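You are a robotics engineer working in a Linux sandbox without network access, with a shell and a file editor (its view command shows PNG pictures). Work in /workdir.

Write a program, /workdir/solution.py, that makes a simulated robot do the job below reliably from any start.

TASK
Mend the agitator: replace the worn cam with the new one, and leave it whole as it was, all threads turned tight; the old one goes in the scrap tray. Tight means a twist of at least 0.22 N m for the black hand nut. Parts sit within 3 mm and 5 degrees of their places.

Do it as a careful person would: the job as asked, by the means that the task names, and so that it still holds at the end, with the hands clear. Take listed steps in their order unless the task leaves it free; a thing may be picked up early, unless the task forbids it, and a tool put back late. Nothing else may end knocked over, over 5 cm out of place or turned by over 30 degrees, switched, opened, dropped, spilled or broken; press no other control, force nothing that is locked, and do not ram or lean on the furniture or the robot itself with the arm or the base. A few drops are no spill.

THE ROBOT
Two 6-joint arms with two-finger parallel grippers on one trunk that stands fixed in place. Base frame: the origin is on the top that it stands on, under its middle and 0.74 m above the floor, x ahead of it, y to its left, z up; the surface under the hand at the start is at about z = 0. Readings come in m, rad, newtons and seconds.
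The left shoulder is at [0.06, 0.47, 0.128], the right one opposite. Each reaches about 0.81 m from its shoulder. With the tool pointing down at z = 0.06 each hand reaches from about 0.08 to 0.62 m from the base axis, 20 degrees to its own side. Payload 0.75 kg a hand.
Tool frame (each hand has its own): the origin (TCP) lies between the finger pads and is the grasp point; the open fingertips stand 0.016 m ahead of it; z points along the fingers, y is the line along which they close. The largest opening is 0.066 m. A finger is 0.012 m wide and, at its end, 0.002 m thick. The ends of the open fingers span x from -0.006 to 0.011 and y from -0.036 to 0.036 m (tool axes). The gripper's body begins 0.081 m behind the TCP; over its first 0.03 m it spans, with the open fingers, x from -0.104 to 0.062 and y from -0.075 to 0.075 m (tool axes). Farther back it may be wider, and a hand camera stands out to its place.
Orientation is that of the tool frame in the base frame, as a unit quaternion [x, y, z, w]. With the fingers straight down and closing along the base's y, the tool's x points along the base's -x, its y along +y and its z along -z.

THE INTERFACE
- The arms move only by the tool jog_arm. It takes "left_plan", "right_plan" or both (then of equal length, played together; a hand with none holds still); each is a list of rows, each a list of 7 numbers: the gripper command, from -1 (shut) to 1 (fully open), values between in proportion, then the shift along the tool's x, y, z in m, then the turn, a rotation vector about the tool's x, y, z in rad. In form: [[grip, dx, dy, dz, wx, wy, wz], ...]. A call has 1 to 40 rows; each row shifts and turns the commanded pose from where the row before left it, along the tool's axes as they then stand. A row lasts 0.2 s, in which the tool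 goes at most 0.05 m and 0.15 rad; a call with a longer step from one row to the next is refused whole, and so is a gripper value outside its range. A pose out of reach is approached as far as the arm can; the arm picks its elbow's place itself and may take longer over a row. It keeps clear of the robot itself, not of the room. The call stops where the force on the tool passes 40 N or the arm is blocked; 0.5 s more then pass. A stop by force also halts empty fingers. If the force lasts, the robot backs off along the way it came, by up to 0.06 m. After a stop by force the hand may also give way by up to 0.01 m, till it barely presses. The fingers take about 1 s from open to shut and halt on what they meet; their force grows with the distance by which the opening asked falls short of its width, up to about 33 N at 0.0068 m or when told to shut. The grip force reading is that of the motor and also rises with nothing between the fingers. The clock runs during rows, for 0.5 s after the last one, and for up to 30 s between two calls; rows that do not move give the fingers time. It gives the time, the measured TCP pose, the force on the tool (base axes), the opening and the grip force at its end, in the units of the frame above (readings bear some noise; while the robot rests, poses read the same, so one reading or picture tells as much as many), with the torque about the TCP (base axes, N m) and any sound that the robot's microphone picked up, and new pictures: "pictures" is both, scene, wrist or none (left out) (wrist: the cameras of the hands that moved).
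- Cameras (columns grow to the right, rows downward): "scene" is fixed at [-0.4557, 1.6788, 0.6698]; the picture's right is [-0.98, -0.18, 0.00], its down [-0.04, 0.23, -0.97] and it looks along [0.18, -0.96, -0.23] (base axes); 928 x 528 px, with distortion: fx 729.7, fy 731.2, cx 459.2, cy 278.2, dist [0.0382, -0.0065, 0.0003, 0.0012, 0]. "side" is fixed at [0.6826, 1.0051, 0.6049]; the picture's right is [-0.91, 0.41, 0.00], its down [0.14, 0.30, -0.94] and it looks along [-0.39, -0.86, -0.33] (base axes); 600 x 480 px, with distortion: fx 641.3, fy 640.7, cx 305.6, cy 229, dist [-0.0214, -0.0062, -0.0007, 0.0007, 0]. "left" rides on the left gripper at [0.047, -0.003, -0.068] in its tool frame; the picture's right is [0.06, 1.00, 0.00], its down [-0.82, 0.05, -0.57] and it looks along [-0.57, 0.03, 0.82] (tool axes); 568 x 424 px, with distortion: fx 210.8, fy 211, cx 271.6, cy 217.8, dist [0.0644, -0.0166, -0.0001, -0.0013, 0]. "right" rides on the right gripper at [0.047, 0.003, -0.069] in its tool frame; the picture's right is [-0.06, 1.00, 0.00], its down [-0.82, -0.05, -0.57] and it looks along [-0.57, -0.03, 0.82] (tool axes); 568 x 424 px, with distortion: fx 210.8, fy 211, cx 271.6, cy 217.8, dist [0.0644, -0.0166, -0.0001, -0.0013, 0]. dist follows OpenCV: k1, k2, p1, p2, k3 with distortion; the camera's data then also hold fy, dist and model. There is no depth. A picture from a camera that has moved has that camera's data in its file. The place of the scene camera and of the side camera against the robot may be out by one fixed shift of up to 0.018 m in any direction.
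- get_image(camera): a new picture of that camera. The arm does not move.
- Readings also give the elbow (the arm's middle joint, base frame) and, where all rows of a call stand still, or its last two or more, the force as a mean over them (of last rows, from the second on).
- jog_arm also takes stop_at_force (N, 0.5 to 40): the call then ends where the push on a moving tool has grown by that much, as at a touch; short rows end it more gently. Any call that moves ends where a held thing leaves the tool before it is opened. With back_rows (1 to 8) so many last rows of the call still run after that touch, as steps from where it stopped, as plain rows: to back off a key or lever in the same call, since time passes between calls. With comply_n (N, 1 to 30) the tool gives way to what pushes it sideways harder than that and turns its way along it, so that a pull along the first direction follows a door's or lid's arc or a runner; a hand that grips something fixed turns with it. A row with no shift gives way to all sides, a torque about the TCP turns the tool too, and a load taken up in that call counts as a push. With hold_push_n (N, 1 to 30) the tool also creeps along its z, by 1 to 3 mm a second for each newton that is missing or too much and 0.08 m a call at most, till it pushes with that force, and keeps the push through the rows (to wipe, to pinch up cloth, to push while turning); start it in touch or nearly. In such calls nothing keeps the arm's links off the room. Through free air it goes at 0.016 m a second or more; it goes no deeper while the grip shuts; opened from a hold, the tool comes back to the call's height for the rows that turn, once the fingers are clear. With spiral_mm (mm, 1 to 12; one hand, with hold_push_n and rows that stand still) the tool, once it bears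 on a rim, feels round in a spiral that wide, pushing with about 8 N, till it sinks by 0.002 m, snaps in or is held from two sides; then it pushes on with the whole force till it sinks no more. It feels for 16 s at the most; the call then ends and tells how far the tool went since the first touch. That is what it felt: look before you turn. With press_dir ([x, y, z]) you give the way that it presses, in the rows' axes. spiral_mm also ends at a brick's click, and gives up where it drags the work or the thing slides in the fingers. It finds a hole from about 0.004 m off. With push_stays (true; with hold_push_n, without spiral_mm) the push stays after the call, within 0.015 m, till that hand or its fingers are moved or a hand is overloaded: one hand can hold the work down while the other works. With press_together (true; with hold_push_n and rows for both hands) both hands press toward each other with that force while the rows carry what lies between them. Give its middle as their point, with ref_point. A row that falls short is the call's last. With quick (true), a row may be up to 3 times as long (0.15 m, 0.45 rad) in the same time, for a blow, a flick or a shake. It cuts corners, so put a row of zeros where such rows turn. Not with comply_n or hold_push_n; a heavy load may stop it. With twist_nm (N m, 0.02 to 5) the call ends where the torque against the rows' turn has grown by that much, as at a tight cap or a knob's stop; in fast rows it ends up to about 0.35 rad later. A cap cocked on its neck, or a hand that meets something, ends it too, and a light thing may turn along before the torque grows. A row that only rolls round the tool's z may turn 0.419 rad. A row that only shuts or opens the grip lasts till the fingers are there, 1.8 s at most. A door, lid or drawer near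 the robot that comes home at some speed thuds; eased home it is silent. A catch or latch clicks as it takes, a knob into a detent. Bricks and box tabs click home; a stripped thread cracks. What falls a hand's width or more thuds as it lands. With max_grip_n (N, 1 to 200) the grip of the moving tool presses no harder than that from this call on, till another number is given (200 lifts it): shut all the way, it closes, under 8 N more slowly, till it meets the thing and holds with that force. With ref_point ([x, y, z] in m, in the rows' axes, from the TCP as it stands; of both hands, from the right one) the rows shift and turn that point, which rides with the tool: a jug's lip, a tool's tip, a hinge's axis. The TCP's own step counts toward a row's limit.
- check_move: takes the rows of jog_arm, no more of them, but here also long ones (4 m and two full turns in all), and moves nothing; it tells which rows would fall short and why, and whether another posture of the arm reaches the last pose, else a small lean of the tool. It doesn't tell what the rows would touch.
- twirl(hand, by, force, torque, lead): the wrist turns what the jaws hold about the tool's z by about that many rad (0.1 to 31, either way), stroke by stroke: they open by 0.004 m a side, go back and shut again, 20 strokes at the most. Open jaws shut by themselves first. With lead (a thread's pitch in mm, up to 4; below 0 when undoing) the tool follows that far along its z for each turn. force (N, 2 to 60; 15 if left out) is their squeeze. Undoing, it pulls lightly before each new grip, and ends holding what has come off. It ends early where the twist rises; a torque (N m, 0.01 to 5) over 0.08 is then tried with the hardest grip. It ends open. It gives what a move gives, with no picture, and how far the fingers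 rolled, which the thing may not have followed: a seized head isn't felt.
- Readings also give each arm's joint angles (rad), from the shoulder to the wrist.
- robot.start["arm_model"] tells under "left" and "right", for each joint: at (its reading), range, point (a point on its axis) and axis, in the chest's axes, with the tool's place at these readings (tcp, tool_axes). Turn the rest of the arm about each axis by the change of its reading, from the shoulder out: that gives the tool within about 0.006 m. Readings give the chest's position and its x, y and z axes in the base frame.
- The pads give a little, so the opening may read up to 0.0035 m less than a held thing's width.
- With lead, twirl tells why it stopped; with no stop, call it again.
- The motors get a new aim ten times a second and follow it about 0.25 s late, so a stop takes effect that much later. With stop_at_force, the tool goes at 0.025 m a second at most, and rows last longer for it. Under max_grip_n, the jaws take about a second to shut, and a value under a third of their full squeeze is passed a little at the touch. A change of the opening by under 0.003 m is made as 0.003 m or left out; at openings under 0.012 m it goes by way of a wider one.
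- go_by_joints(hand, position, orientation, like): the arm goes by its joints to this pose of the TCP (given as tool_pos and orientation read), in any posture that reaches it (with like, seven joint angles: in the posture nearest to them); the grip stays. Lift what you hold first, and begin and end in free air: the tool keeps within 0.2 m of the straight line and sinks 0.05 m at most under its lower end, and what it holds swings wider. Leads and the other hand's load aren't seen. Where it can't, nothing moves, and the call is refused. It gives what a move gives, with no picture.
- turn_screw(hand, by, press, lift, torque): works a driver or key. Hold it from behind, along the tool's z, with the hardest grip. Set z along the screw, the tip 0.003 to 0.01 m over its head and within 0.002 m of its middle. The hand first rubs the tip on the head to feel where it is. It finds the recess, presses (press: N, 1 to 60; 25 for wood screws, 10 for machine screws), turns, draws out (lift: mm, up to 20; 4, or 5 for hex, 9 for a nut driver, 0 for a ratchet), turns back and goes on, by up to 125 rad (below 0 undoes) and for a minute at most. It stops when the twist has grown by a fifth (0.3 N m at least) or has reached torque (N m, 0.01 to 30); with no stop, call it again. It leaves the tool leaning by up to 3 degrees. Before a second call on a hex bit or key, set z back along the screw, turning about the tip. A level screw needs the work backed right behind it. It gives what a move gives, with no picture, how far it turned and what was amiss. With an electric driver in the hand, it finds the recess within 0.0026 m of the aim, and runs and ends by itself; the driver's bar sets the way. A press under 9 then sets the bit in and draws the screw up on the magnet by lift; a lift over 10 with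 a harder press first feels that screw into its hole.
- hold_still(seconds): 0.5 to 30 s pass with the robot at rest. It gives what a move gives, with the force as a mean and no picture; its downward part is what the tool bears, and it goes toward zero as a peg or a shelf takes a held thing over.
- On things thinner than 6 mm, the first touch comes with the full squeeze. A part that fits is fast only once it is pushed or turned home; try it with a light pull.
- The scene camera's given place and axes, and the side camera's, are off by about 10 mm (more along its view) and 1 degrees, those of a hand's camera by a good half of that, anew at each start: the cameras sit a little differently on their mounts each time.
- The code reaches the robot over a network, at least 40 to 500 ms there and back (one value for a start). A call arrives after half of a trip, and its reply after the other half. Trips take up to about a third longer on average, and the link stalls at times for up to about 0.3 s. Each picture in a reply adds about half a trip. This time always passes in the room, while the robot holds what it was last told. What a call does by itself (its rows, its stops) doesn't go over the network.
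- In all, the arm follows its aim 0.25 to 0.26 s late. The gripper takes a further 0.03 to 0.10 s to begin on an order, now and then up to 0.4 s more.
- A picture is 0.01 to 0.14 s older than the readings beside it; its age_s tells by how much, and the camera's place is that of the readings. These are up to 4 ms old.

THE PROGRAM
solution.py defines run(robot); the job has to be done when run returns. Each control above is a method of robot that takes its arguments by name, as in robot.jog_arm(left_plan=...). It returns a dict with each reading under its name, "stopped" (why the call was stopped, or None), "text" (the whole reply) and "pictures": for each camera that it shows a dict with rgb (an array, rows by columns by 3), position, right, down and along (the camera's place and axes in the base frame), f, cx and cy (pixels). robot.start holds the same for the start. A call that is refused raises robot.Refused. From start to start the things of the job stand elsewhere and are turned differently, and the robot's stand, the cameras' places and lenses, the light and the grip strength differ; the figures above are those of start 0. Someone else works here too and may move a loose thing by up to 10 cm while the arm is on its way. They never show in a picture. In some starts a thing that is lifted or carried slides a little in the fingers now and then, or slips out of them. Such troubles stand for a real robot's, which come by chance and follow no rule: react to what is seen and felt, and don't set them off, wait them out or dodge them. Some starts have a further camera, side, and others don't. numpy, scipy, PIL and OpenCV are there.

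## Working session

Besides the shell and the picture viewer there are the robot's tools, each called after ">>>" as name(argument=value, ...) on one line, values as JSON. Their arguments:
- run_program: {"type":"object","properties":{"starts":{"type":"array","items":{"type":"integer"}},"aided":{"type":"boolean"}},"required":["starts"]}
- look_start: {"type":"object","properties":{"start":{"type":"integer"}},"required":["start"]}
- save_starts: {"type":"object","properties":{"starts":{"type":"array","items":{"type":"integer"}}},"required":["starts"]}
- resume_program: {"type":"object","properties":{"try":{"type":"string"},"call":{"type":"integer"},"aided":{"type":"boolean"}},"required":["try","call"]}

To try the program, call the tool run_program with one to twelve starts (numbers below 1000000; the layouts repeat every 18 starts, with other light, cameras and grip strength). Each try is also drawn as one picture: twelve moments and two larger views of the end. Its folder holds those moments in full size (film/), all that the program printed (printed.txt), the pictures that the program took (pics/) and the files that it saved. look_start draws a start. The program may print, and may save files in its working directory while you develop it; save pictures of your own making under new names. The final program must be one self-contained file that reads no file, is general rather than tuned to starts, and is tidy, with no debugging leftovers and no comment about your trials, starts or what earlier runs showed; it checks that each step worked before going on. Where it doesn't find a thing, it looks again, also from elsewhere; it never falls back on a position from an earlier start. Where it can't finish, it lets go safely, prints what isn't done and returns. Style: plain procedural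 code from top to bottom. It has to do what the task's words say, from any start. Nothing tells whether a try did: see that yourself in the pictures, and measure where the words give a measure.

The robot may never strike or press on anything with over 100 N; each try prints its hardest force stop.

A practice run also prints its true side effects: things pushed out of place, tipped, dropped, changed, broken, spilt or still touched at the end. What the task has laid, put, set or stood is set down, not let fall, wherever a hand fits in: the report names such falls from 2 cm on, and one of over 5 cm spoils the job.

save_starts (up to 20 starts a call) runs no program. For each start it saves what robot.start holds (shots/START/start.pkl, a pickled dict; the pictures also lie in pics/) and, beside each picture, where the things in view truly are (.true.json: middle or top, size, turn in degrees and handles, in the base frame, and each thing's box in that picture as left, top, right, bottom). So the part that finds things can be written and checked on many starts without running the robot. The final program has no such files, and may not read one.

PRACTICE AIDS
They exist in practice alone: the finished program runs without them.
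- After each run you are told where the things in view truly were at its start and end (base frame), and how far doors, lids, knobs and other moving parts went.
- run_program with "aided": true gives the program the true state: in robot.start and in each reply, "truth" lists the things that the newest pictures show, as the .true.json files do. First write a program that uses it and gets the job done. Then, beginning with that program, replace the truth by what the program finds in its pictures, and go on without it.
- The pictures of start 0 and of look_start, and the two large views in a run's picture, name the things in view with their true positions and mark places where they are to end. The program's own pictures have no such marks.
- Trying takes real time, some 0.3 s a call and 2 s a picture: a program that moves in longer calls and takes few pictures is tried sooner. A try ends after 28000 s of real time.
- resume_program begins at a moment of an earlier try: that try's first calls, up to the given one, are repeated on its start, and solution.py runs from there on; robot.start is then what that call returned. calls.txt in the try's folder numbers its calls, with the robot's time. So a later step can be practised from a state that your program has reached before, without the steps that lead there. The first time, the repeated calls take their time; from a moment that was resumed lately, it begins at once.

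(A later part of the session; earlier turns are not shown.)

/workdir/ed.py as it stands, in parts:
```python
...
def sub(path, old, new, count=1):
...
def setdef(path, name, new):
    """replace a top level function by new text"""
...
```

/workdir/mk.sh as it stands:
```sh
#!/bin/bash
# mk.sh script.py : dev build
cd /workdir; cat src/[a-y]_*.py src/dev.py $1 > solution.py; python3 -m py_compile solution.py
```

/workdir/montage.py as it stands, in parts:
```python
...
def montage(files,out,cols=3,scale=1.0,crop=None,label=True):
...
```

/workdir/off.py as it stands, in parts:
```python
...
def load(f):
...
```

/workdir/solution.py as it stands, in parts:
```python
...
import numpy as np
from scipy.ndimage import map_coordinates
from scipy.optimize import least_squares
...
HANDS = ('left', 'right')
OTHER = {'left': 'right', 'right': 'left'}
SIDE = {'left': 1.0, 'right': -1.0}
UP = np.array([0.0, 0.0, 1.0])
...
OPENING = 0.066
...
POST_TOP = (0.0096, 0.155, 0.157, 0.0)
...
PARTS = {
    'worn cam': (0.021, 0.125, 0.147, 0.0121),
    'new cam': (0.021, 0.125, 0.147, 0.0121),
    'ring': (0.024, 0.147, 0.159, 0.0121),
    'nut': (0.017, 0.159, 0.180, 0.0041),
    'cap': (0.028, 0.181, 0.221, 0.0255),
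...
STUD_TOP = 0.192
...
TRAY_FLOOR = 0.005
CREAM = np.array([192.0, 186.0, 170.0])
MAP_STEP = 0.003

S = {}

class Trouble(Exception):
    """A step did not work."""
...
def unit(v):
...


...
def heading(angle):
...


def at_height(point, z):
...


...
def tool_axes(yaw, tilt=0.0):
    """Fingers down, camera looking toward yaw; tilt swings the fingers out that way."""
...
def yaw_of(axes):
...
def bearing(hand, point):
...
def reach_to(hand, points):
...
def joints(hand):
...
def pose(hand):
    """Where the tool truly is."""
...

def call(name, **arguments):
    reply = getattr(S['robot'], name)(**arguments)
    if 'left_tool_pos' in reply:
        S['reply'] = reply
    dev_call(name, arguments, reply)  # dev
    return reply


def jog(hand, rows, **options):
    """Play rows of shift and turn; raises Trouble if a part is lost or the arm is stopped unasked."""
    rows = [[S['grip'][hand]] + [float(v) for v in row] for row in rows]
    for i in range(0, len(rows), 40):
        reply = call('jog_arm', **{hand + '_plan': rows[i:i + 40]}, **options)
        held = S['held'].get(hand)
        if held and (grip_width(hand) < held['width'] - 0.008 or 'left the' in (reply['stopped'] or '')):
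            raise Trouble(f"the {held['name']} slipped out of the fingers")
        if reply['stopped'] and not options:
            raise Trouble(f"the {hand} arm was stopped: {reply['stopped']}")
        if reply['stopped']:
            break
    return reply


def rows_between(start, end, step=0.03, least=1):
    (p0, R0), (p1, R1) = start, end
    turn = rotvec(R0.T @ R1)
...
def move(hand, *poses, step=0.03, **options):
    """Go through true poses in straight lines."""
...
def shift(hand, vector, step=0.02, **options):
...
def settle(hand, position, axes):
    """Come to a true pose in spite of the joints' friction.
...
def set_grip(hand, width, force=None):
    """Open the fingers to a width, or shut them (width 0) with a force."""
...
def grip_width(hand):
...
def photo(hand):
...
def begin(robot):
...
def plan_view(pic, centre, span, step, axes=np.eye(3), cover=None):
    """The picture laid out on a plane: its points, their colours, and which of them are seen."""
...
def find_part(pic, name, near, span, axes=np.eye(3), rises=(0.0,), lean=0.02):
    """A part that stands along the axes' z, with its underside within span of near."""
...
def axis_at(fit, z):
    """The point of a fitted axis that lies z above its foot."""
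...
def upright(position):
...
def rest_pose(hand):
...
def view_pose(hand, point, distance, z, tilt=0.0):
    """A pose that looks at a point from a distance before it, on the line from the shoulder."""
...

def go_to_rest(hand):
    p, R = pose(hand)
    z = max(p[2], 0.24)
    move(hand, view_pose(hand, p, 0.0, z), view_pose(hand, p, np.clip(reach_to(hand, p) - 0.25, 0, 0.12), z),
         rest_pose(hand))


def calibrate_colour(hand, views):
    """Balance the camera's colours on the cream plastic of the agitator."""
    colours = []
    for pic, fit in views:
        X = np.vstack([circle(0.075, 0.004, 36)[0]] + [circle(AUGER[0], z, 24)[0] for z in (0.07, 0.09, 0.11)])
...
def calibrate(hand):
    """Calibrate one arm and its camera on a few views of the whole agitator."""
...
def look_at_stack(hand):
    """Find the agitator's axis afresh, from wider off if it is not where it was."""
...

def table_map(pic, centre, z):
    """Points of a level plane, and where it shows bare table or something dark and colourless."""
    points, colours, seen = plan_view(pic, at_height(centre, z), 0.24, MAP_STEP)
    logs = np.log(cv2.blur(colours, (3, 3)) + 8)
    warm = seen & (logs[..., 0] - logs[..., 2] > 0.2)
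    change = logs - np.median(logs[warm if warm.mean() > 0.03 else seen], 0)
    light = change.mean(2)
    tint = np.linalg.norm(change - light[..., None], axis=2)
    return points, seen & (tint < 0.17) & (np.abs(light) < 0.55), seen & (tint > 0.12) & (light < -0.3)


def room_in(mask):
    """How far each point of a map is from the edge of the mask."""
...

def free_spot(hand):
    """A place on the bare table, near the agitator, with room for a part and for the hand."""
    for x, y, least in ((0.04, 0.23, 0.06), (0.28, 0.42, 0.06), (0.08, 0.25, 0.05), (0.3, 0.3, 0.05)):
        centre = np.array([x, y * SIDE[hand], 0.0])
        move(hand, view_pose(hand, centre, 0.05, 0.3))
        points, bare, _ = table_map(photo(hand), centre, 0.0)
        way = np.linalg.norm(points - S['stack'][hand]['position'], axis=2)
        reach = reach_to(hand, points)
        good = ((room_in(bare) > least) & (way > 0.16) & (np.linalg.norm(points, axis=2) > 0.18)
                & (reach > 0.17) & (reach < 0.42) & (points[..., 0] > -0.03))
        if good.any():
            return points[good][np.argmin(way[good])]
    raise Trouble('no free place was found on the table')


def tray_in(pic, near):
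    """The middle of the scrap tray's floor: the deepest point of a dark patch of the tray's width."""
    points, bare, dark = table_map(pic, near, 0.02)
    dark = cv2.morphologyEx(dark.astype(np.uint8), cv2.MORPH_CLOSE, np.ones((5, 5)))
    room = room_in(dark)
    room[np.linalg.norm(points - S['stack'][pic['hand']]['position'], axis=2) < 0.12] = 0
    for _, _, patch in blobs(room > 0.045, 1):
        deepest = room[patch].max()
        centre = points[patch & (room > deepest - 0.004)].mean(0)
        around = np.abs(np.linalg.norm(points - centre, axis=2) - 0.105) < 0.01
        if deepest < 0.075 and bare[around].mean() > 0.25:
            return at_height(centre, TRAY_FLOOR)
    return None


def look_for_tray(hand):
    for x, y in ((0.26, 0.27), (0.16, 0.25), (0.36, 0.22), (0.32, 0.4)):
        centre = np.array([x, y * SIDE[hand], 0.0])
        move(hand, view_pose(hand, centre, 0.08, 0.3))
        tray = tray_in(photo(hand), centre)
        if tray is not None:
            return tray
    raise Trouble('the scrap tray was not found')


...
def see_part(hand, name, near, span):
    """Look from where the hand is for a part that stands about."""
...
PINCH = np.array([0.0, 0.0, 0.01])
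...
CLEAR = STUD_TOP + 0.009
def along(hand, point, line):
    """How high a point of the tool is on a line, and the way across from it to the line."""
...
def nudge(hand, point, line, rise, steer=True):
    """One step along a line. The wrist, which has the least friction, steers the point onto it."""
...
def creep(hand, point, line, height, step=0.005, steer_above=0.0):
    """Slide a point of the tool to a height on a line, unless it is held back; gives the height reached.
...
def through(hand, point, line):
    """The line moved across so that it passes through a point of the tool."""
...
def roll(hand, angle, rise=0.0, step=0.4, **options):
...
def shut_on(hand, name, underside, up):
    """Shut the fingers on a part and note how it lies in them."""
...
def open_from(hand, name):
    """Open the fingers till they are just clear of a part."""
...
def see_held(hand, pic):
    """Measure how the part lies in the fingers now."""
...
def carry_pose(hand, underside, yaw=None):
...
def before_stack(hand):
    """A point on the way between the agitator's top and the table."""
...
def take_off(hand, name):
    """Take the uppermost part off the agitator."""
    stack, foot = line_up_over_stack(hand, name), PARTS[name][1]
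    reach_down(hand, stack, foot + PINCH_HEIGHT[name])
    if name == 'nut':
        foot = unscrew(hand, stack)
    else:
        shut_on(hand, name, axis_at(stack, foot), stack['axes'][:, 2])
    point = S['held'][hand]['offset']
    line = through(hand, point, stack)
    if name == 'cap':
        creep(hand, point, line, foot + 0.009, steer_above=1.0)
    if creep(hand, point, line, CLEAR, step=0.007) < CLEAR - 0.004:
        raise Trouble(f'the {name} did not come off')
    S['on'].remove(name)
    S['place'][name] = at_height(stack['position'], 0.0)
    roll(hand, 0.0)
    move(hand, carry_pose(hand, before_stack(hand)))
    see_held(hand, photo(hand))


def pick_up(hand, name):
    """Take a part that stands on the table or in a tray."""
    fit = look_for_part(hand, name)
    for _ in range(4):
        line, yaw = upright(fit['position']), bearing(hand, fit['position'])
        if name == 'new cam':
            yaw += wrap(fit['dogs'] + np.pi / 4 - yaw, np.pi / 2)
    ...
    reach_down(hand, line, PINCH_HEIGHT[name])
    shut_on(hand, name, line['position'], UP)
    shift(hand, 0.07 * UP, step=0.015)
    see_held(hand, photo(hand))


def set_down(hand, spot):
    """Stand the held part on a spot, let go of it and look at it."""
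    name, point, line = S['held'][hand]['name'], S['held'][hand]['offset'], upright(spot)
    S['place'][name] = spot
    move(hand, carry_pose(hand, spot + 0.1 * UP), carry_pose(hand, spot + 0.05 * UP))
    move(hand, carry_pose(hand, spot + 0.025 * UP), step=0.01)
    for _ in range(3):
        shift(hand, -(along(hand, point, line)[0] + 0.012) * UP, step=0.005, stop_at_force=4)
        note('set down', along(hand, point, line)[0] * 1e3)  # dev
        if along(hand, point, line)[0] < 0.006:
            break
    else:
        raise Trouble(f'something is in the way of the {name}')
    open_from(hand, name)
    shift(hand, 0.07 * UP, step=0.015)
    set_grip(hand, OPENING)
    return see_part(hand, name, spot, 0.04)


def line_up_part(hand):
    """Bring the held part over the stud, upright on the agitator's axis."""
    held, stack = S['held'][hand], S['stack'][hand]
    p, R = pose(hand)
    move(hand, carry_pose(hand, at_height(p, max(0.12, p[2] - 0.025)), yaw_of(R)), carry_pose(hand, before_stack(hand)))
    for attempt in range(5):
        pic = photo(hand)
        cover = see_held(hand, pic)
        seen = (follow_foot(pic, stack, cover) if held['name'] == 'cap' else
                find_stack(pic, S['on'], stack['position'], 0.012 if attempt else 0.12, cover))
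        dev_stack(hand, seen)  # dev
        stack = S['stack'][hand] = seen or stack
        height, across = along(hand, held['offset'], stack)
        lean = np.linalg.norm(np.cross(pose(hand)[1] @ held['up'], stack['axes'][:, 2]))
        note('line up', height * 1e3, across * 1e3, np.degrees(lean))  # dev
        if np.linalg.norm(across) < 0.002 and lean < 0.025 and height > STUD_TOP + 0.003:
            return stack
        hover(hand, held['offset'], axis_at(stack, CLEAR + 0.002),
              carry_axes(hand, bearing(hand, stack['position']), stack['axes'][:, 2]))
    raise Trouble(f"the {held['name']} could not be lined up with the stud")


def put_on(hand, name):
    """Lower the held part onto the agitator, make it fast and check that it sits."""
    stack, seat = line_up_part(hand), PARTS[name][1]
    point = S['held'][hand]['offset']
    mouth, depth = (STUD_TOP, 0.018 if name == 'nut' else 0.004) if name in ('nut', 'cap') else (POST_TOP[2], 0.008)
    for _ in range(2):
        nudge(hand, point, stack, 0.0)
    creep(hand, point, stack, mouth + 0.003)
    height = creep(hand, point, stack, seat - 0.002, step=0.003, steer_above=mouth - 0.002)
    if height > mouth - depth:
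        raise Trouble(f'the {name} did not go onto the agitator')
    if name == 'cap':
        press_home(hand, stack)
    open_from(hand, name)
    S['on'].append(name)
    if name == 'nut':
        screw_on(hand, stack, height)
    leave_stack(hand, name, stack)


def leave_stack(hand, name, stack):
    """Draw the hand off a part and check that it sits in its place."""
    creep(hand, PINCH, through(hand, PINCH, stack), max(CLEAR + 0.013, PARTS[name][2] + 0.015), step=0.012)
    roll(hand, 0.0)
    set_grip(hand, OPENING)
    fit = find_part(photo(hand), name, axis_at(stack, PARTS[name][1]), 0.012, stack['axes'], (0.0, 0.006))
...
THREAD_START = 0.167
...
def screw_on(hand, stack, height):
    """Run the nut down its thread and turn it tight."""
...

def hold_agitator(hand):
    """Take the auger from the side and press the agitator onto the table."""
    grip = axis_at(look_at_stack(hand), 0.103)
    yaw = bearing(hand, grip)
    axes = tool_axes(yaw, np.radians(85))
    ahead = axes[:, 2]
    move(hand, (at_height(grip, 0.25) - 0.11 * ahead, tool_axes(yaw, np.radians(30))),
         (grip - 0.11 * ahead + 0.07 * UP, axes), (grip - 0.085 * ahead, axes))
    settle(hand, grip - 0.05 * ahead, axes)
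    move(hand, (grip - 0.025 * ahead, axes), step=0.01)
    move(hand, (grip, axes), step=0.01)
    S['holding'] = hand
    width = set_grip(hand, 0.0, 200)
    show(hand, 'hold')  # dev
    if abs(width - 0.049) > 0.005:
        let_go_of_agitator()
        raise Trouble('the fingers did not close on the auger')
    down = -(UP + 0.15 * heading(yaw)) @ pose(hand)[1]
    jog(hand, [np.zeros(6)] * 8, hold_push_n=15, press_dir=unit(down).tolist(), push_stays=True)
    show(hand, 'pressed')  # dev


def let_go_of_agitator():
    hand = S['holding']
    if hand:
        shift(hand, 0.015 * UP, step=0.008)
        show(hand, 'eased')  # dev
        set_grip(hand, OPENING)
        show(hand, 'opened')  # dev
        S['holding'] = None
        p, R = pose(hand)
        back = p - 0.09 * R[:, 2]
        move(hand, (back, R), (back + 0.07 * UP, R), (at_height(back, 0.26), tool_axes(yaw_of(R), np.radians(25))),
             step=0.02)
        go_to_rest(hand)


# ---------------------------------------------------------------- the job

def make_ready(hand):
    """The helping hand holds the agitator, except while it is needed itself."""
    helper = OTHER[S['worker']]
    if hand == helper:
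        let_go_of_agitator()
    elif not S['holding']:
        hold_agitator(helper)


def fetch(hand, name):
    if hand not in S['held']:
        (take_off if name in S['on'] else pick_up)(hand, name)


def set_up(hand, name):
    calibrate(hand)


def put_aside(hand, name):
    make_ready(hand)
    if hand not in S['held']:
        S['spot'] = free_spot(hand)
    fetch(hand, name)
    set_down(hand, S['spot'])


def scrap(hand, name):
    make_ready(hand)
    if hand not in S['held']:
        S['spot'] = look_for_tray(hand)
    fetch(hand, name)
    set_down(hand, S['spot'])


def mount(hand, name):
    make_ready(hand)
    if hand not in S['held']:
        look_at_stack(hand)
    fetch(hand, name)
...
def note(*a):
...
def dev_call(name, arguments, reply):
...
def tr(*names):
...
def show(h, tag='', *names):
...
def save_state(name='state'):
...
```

View /workdir/runs/022_start13/film.png

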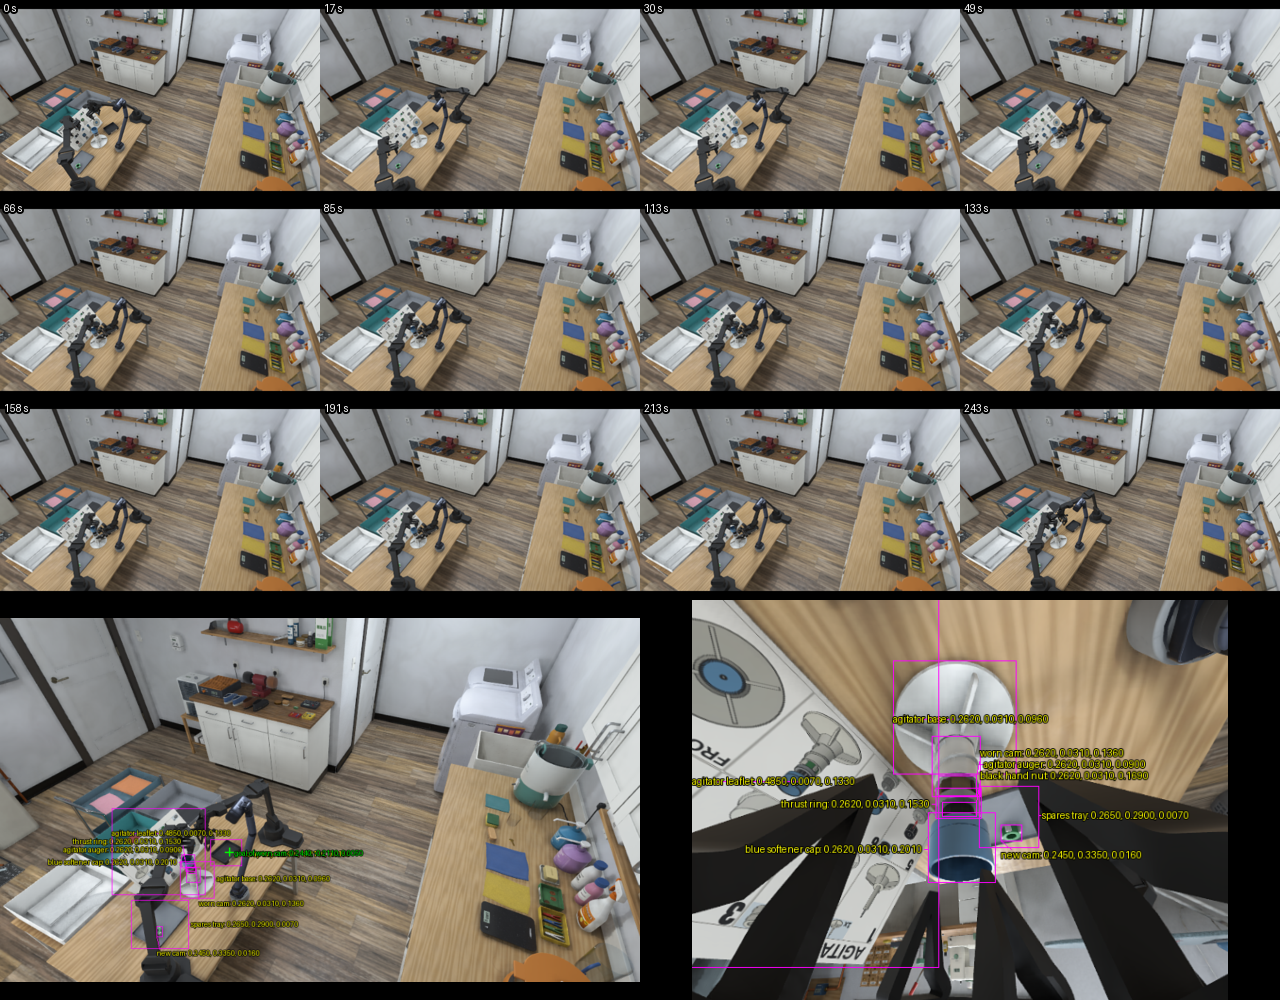

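```bash
cd /workdir && ls runs/022_start13/film; cat > t7.py <<'E'
exec(open('off.py').read())
for f in sorted(glob.glob('runs/022_start13/p*.pkl'))[::3]:
    d=pickle.load(open(f,'rb')); t=d['truth'].get('scrap tray'); print(d['calls'], round(d['reply']['clock']), t and t['centre'], np.round(d['reply']['right_joint angles'],2), np.round(d['reply']['right_elbow'],2))
print(d['S']['model']['right']['range'])
fs=sorted(glob.glob('runs/022_start13/film/*'))
ims=[cv2.imread(f) for f in (fs[2],fs[3],fs[-2],fs[-1])]
print(ims[0].shape)
h,w=ims[0].shape[:2]
montage([cv2.resize(i[int(h*.45):int(h*.9),int(w*.2):int(w*.55)],None,fx=2,fy=2,interpolation=cv2.INTER_CUBIC) for i in ims],'v/a.png',2,1)
E
python3 t7.py; tail -5 runs/022_start13/calls.txt | cut -c1-200
```

```text
00_0s.png
01_17s.png
02_30s.png
03_49s.png
04_66s.png
05_85s.png
06_113s.png
07_133s.png
08_158s.png
09_191s.png
10_213s.png
11_243s.png
4 7 [0.245, -0.17, 0.015] [ 0.7  -0.57  0.    1.91  0.01  1.78 -0.01] [-0.03 -0.54  0.41]
10 12 [0.245, -0.17, 0.015] [ 0.7  -0.57  0.    1.92  0.01  1.78 -0.01] [-0.03 -0.54  0.41]
17 21 [0.245, -0.17, 0.015] [ 1.22  0.04  0.    1.38  0.    1.72 -0.  ] [ 0.08 -0.4   0.43]
23 27 [0.245, -0.17, 0.015] [ 1.2   0.49  0.    0.72 -0.01  1.84 -0.04] [ 0.13 -0.29  0.36]
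40 57 [0.245, -0.17, 0.015] [ 1.2   0.48  0.    2.15  0.04 -1.06 -0.05] [ 0.13 -0.29  0.37]
62 78 [0.245, -0.17, 0.015] [ 1.2   0.49  0.    2.14  0.04 -1.08 -0.05] [ 0.13 -0.29  0.36]
80 113 [0.245, -0.17, 0.015] [ 1.2   0.5   0.    2.14  0.04 -1.08 -0.05] [ 0.13 -0.29  0.36]
99 132 [0.245, -0.17, 0.015] [ 1.2   0.5   0.    2.14  0.04 -1.08 -0.05] [ 0.13 -0.29  0.36]
121 153 [0.245, -0.17, 0.015] [ 1.2   0.5   0.    2.14  0.04 -1.08 -0.05] [ 0.13 -0.29  0.36]
149 183 [0.245, -0.17, 0.015] [ 1.2   0.5   0.    2.14  0.04 -1.08 -0.05] [ 0.13 -0.29  0.36]
171 204 [0.245, -0.17, 0.015] [ 1.2   0.5   0.    2.14  0.04 -1.08 -0.05] [ 0.13 -0.29  0.36]
187 220 [0.245, -0.17, 0.015] [ 1.2   0.5   0.    2.14  0.04 -1.08 -0.05] [ 0.13 -0.29  0.36]
[[-3.05433, 3.05433], [-1.81514, 1.22173], [0.0, 0.0], [0.03491, 3.10669], [-3.05433, 3.05433], [-1.8326, 2.19911], [-3.05433, 3.05433]]
(400, 640, 3)
201 234.9 s get_image
202 236.0 s jog_arm
203 237.5 s jog_arm
204 240.9 s jog_arm
205 243.2 s jog_arm
```

View /workdir/v/a.png

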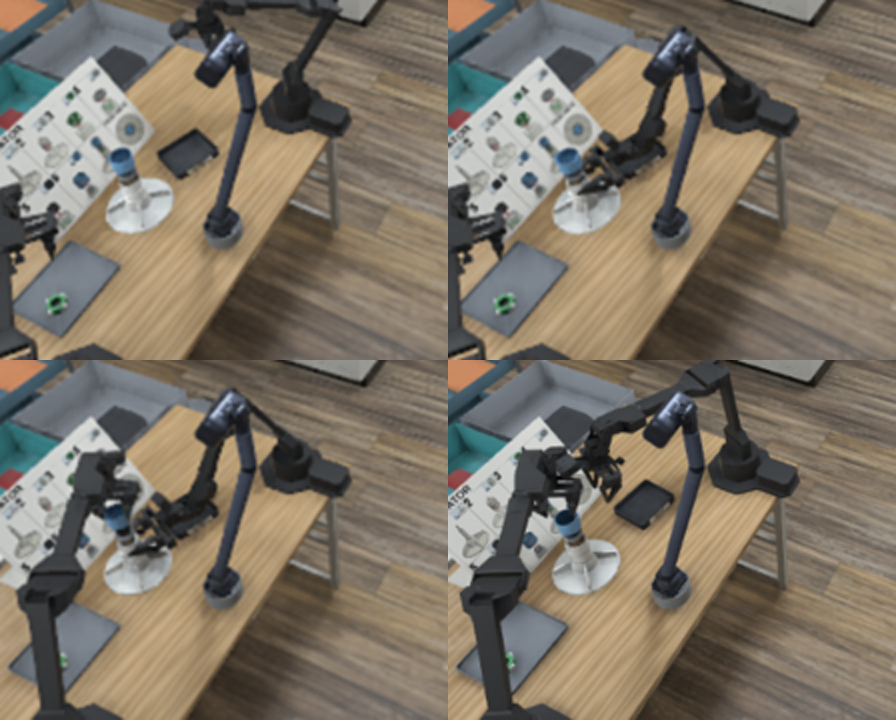

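```bash
cd /workdir
python3 - <<'EOF'
exec(open('/workdir/ed.py').read())
sub(A,"from scipy.ndimage import map_coordinates","from scipy.ndimage import binary_fill_holes, map_coordinates")
setdef(A,'call','''
def call(name, **arguments):
    try:
        reply = getattr(S['robot'], name)(**arguments)
    except S['robot'].Refused as refusal:
        raise Trouble(f'the robot refused a move: {refusal}')
    if 'left_tool_pos' in reply:
        S['reply'] = reply
    dev_call(name, arguments, reply)  # dev
    return reply
''')
setdef(A,'jog','''
def jog(hand, rows, **options):
    """Play rows of shift and turn; raises Trouble if a part is lost or the arm is stopped unasked."""
    rows = [[S['grip'][hand]] + [float(v) for v in row] for row in rows]
    for i in range(0, len(rows), 40):
        reply = call('jog_arm', **{hand + '_plan': rows[i:i + 40]}, **options)
        held = S['held'].get(hand)
        if held and (grip_width(hand) < held['width'] - 0.008 or 'left the' in (reply['stopped'] or '')):
            S['place'][held['name']] = at_height(pose(hand)[0], 0.0)
            del S['held'][hand]
            raise Trouble(f"the {held['name']} slipped out of the fingers")
        if reply['stopped'] and not options:
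            raise Trouble(f"the {hand} arm was stopped: {reply['stopped']}")
        if reply['stopped']:
            break
    return reply
''')
setdef(C,'go_to_rest','''
def go_to_rest(hand):
    p, R = pose(hand)
    z = max(p[2], 0.24)
    position, axes = rest_pose(hand)
    move(hand, view_pose(hand, p, 0.0, z), view_pose(hand, p, np.clip(reach_to(hand, p) - 0.25, 0, 0.12), z),
         (position, axes))
    if abs(joints(hand)[3]) > 1.5:
        call('go_by_joints', hand=hand, position=position.tolist(), like=S['robot'].start[hand + '_joint angles'],
             orientation=Rotation.from_matrix(axes).as_quat().tolist())
''')
setdef(C,'table_map','''
def table_map(pic, centre, z, cover=None):
    """Points of a level plane, and where it shows bare table or something dark and colourless."""
    points, colours, seen = plan_view(pic, at_height(centre, z), 0.24, MAP_STEP, cover=cover)
    logs = np.log(cv2.blur(colours, (3, 3)) + 8)
    warm = seen & (logs[..., 0] - logs[..., 2] > 0.2)
    change = logs - np.median(logs[warm if warm.mean() > 0.03 else seen], 0)
    light = change.mean(2)
    tint = np.linalg.norm(change - light[..., None], axis=2)
    return points, seen & (tint < 0.17) & (np.abs(light) < 0.55), seen & (tint > 0.12) & (light < -0.3)
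''')
setdef(C,'free_spot','''
def free_spots(hand):
    """Places on the bare table with room for a part and for the hand, those near the agitator first."""
    spots = []
    for x, y, least in ((0.04, 0.23, 0.06), (0.28, 0.42, 0.06), (0.08, 0.25, 0.05), (0.3, 0.3, 0.05)):
        centre = np.array([x, y * SIDE[hand], 0.0])
        move(hand, view_pose(hand, centre, 0.05, 0.3))
        points, bare, _ = table_map(photo(hand), centre, 0.0)
        way = np.linalg.norm(points - S['stack'][hand]['position'], axis=2)
        reach = reach_to(hand, points)
        good = ((room_in(bare) > least) & (way > 0.16) & (np.linalg.norm(points, axis=2) > 0.18)
                & (reach > 0.17) & (reach < 0.42) & (points[..., 0] > -0.03))
        while good.any() and len(spots) < 3:
            spots.append(points[good][np.argmin(way[good])])
            good &= np.linalg.norm(points - spots[-1], axis=2) > 0.07
        if spots:
            break
    note('spots', np.array(spots) * 1e3)  # dev
    return spots
''')
sub(C,"    room = room_in(dark)\n","    room = room_in(binary_fill_holes(dark))\n")
sub(C,"""        if deepest < 0.075 and bare[around].mean() > 0.25:""","""        if deepest < 0.075 and bare[around].mean() > 0.25 and dark[np.linalg.norm(points - centre, axis=2) < 0.05].mean() > 0.5:""")
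sub(C,"""        if tray is not None:
            return tray
""","""        if tray is not None:
            note('tray', tray * 1e3, tr('scrap'))  # dev
            return tray
""")
setdef(D,'set_down','''
def set_down(hand, spot):
    """Stand the held part on a spot, let go of it and look at it."""
    name, point, line = S['held'][hand]['name'], S['held'][hand]['offset'], upright(spot)
    move(hand, carry_pose(hand, spot + 0.1 * UP), carry_pose(hand, spot + 0.05 * UP))
    move(hand, carry_pose(hand, spot + 0.025 * UP), step=0.01)
    for _ in range(3):
        shift(hand, -(along(hand, point, line)[0] + 0.012) * UP, step=0.005, stop_at_force=4)
        note('set down', along(hand, point, line)[0] * 1e3)  # dev
        if along(hand, point, line)[0] < 0.006:
            break
    else:
        raise Trouble(f'something is in the way of the {name}')
    S['place'][name] = spot
    open_from(hand, name)
    shift(hand, 0.07 * UP, step=0.015)
    set_grip(hand, OPENING)
    if see_part(hand, name, spot, 0.04) is None:
        raise Trouble(f'the {name} does not stand where it was put')


def park(hand):
    """Stand the held part on the next free place of the table."""
    if not S['spots']:
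        raise Trouble('there is no free place on the table')
    set_down(hand, S['spots'].pop(0))


def lay_in_tray(hand, tray):
    """Set the held part down in the scrap tray, after a look that the tray is still there."""
    move(hand, carry_pose(hand, tray + 0.1 * UP))
    pic = photo(hand)
    points, bare, dark = table_map(pic, tray, TRAY_FLOOR, see_held(hand, pic))
    near = np.linalg.norm(points - tray, axis=2) < 0.045
    note('over tray', bare[near].sum(), dark[near].sum(), near.sum())  # dev
    if bare[near].sum() > 0.3 * dark[near].sum():
        raise Trouble('the scrap tray is no longer where it was')
    set_down(hand, tray)
''')
sub(D,"""    S['place'][name] = at_height(stack['position'], 0.0)
""","")
sub(D,"""    shut_on(hand, name, line['position'], UP)
""","""    shut_on(hand, name, line['position'], UP)
    S['spots'].append(line['position'])
""")
setdef(D,'put_on','''
def put_on(hand, name):
    """Lower the held part onto the agitator, make it fast and check that it sits."""
    stack, seat = line_up_part(hand), PARTS[name][1]
    point = S['held'][hand]['offset']
    mouth = STUD_TOP if name in ('nut', 'cap') else POST_TOP[2]
    entered = THREAD_START + 0.006 if name == 'nut' else seat + 0.005
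    for _ in range(2):
        nudge(hand, point, stack, 0.0)
    creep(hand, point, stack, mouth + 0.004)
    height = creep(hand, point, stack, seat - 0.003, step=0.003, steer_above=mouth - 0.002)
    if height > entered:
        press(hand, stack, 10, spiral_mm=4)
        height = along(hand, point, stack)[0]
    note('put on', name, height * 1e3, tr(name, 'base'))  # dev
    if height > entered:
        raise Trouble(f'the {name} did not go onto the agitator')
    if name == 'cap':
        press_home(hand, stack)
    open_from(hand, name)
    S['on'].append(name)
    if name == 'nut':
        screw_on(hand, stack, height)
    leave_stack(hand, name, stack)
''')
setdef(D,'leave_stack','''
def see_on_stack(hand, name):
    """Look from where the hand is for a part at its place on the agitator."""
    stack = S['stack'][hand]
    return find_part(photo(hand), name, axis_at(stack, PARTS[name][1]), 0.012, stack['axes'], (0.0, 0.008))


def leave_stack(hand, name, stack):
    """Draw the hand off a part and check that it sits in its place."""
    creep(hand, PINCH, through(hand, PINCH, stack), max(CLEAR + 0.013, PARTS[name][2] + 0.017), step=0.012)
    roll(hand, 0.0)
    set_grip(hand, OPENING)
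    fit = see_on_stack(hand, name)
    if fit is None:
        raise Trouble(f'the {name} is not seen in its place')
    note('seated', name, (fit['position'] - axis_at(stack, PARTS[name][1])) * 1e3, np.degrees(fit['axes'][:2, 2]), fit['share'], tr(name, 'base'))  # dev
    if (fit['position'] - stack['position']) @ stack['axes'][:, 2] > PARTS[name][1] + 0.002:
        raise Trouble(f'the {name} stands too high')
''')
setdef(D,'press_home','''
def press(hand, stack, force, **options):
    down = -stack['axes'][:, 2] @ pose(hand)[1]
    return jog(hand, [np.zeros(6)] * 8, hold_push_n=force, press_dir=down.tolist(), **options)


def press_home(hand, stack):
    """Press the cap down till it snaps in."""
    for force in (16, 23, 30, 30):
        reply = press(hand, stack, force)
        note('press', force, along(hand, S['held'][hand]['offset'], stack)[0] * 1e3, S['reply'][hand + '_force'], tr('cap', 'base'))  # dev
        if 'snap' in reply['text'] or 'click' in reply['text']:
            return
    raise Trouble('the cap did not snap in')
''')
setdef(D,'hold_agitator','''
def hold_agitator(hand):
    """Take the auger from the side and press the agitator onto the table."""
    grip = axis_at(look_at_stack(hand), 0.105)
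    yaw = bearing(hand, grip)
    axes = tool_axes(yaw, np.radians(85))
    ahead = axes[:, 2]
    S['holding'] = hand
    move(hand, (at_height(grip, 0.25) - 0.11 * ahead, tool_axes(yaw, np.radians(30))),
         (grip - 0.11 * ahead + 0.07 * UP, axes), (grip - 0.07 * ahead + 0.03 * UP, axes))
    settle(hand, grip - 0.05 * ahead + 0.015 * UP, axes)
    move(hand, (grip - 0.025 * ahead + 0.007 * UP, axes), step=0.01)
    move(hand, (grip, axes), step=0.01)
    width = set_grip(hand, 0.0, 200)
    show(hand, 'hold')  # dev
    if abs(width - 0.049) > 0.005:
        raise Trouble('the fingers did not close on the auger')
    down = -(UP + 0.15 * heading(yaw)) @ pose(hand)[1]
    jog(hand, [np.zeros(6)] * 8, hold_push_n=15, press_dir=unit(down).tolist(), push_stays=True)
    S['pressing'] = True
    show(hand, 'pressed')  # dev
''')
setdef(D,'let_go_of_agitator','''
def let_go_of_agitator():
    hand = S['holding']
    if not hand:
        return
    if S['pressing']:
        S['pressing'] = False
        shift(hand, 0.024 * UP + 0.005 * pose(hand)[1][:, 2], step=0.008)
    show(hand, 'eased')  # dev
    set_grip(hand, OPENING)
    show(hand, 'opened', 'base', 'scrap')  # dev
    p, R = pose(hand)
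    back = p - 0.09 * R[:, 2]
    move(hand, (p - 0.03 * R[:, 2] + 0.025 * UP, R), (back + 0.07 * UP, R),
         (at_height(back, 0.26), tool_axes(yaw_of(R), np.radians(25))), step=0.02)
    S['holding'] = None
    go_to_rest(hand)
''')
open(E,'w').write('''# ---------------------------------------------------------------- the job

def make_ready(hand):
    """The helping hand holds the agitator, except while it is needed itself."""
    helper = OTHER[S['worker']]
    if hand == helper:
        let_go_of_agitator()
    elif not S['holding']:
        hold_agitator(helper)
    S['spots'] = free_spots(hand)


def fetch(hand, name):
    (take_off if name in S['on'] else pick_up)(hand, name)


def set_up(hand, name):
    calibrate(hand)


def put_aside(hand, name):
    make_ready(hand)
    if not S['spots']:
        raise Trouble('there is no free place on the table')
    fetch(hand, name)
    park(hand)


def scrap(hand, name):
    make_ready(hand)
    tray = look_for_tray(hand)
    fetch(hand, name)
    lay_in_tray(hand, tray)
    if np.linalg.norm(look_for_tray(hand) - S['place'][name]) > 0.04:
        raise Trouble(f'the {name} is not in the scrap tray')


def mount(hand, name):
    make_ready(hand)
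    look_at_stack(hand)
    fetch(hand, name)
    put_on(hand, name)


def get_clear(hand):
    """Bring a hand up from wherever it is, and set down what it carries."""
    if hand in S['held'] and S['held'][hand]['name'] in S['on']:
        del S['held'][hand]
    if hand not in S['held']:
        set_grip(hand, OPENING)
    line = upright(at_height(pose(hand)[0], 0.0))
    beside = hand not in S['stack'] or np.linalg.norm(along(hand, PINCH, S['stack'][hand])[1]) > 0.06
    creep(hand, PINCH, through(hand, PINCH, line), max(along(hand, PINCH, line)[0], 0.12 if beside else 0.235), step=0.012)
    roll(hand, 0.0)
    if hand in S['held']:
        if not beside:
            move(hand, carry_pose(hand, before_stack(hand)))
        park(hand)
    go_to_rest(hand)


def recover(hand, name):
    """After a mishap, get the hands clear and see whether the part is on the agitator."""
    get_clear(hand)
    if not S['pressing']:
        let_go_of_agitator()
        go_to_rest(OTHER[hand])
    if name:
        below = [part for part in S['on'] if part != name]
        move(hand, view_pose(hand, S['stack'][hand]['position'], 0.02, 0.26))
        S['on'] = below + [name] if see_on_stack(hand, name) else below
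        note('recovered', S['on'], tr(name, 'base'))  # dev
        go_to_rest(hand)


def attempt(step, hand, name):
    """Do a step; after a mishap get clear and try again."""
    for tries in range(TRIES):
        try:
            if tries:
                recover(hand, name)
            step(hand, name)
            go_to_rest(hand)
            return
        except Trouble as trouble:
            note('TROUBLE', step.__name__, hand, name, trouble)  # dev
            save_state('trouble')  # dev
            if tries == TRIES - 1:
                raise


def steps():
    worker = S['worker']
    return [(put_aside, worker, 'cap'), (put_aside, worker, 'nut'), (put_aside, worker, 'ring'),
            (scrap, 'right', 'worn cam'), (mount, 'left', 'new cam'),
            (mount, worker, 'ring'), (mount, worker, 'nut'), (mount, worker, 'cap')]


def get_ready(robot):
    begin(robot)
    S.update(on=['worn cam', 'ring', 'nut', 'cap'], holding=None, pressing=False, spots=[], done=0)
    for hand in HANDS:
        move(hand, rest_pose(hand))
    for hand in HANDS:
        attempt(set_up, hand, None)
    S['worker'] = min(HANDS, key=lambda hand: reach_to(hand, S['stack'][hand]['position']))


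def work():
    for step, hand, name in steps()[S['done']:]:
        save_state()  # dev
        note('=====', step.__name__, hand, name)  # dev
        attempt(step, hand, name)
        S['done'] += 1
    save_state()  # dev
    let_go_of_agitator()


''')
sub(A,"MAP_STEP = 0.003\n","MAP_STEP = 0.003\nTRIES = 3\n")
EOF
cat > f1.py <<'E'
def run(robot):
    try:
        get_ready(robot)
        work()
        note('DONE')
    except Exception as t:
        import traceback
        note('GAVE UP', traceback.format_exc()[-700:])
        print('gave up', t)
E
./mk.sh f1.py; python3 -m pyflakes solution.py 2>/dev/null | head; python3 - <<'EOF'
import json,glob
for f in glob.glob('/workdir/shots/0/pics/*scene*.true.json')[:1]:
    print(open(f).read()[:1500])
EOF
```

```text
{"time_s": 0.0, "things": [{"name": "agitator base", "centre": [0.218, -0.028, 0.096], "size": [0.18, 0.18, 0.192], "yaw": -53.0, "tilt": 0, "foot_top_z": [0.0, 0.192], "box": [313, 336, 361, 369]}, {"name": "agitator auger", "centre": [0.218, -0.028, 0.09], "size": [0.052, 0.049, 0.07], "yaw": -53.0, "tilt": 0, "foot_top_z": [0.055, 0.125], "box": [312, 309, 335, 341]}, {"name": "new cam", "centre": [0.295, 0.285, 0.016], "size": [0.052, 0.052, 0.022], "yaw": -90.0, "tilt": 0, "foot_top_z": [0.005, 0.027], "box": [228, 388, 253, 405]}, {"name": "thrust ring", "centre": [0.218, -0.028, 0.153], "size": [0.048, 0.046, 0.012], "yaw": -53.0, "tilt": 0, "foot_top_z": [0.147, 0.159], "box": [313, 297, 332, 305]}, {"name": "black hand nut", "centre": [0.218, -0.028, 0.169], "size": [0.034, 0.032, 0.021], "yaw": -53.0, "tilt": 0, "foot_top_z": [0.159, 0.18], "box": [315, 292, 329, 300]}, {"name": "blue softener cap", "centre": [0.218, -0.028, 0.201], "size": [0.056, 0.053, 0.04], "yaw": -53.0, "tilt": 0, "foot_top_z":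 [0.181, 0.221], "box": [310, 272, 333, 293]}, {"name": "worn cam", "centre": [0.218, -0.028, 0.136], "size": [0.047, 0.047, 0.022], "yaw": -53.0, "tilt": 0, "foot_top_z": [0.125, 0.147], "box": [314, 304, 331, 314]}, {"name": "scrap tray", "top": [0.308, -0.278, 0.005], "size": [0.134, 0.114], "yaw": -115.0}, {"name": "scrap tray", "centre": [0.308, -0.278, 0.015], "size": [0.14, 0.12, 0.03], "yaw": -115.0, "tilt": 0, "foot_top_z": [0.0, 0.03], "box": [311, 309, 357, 33
```

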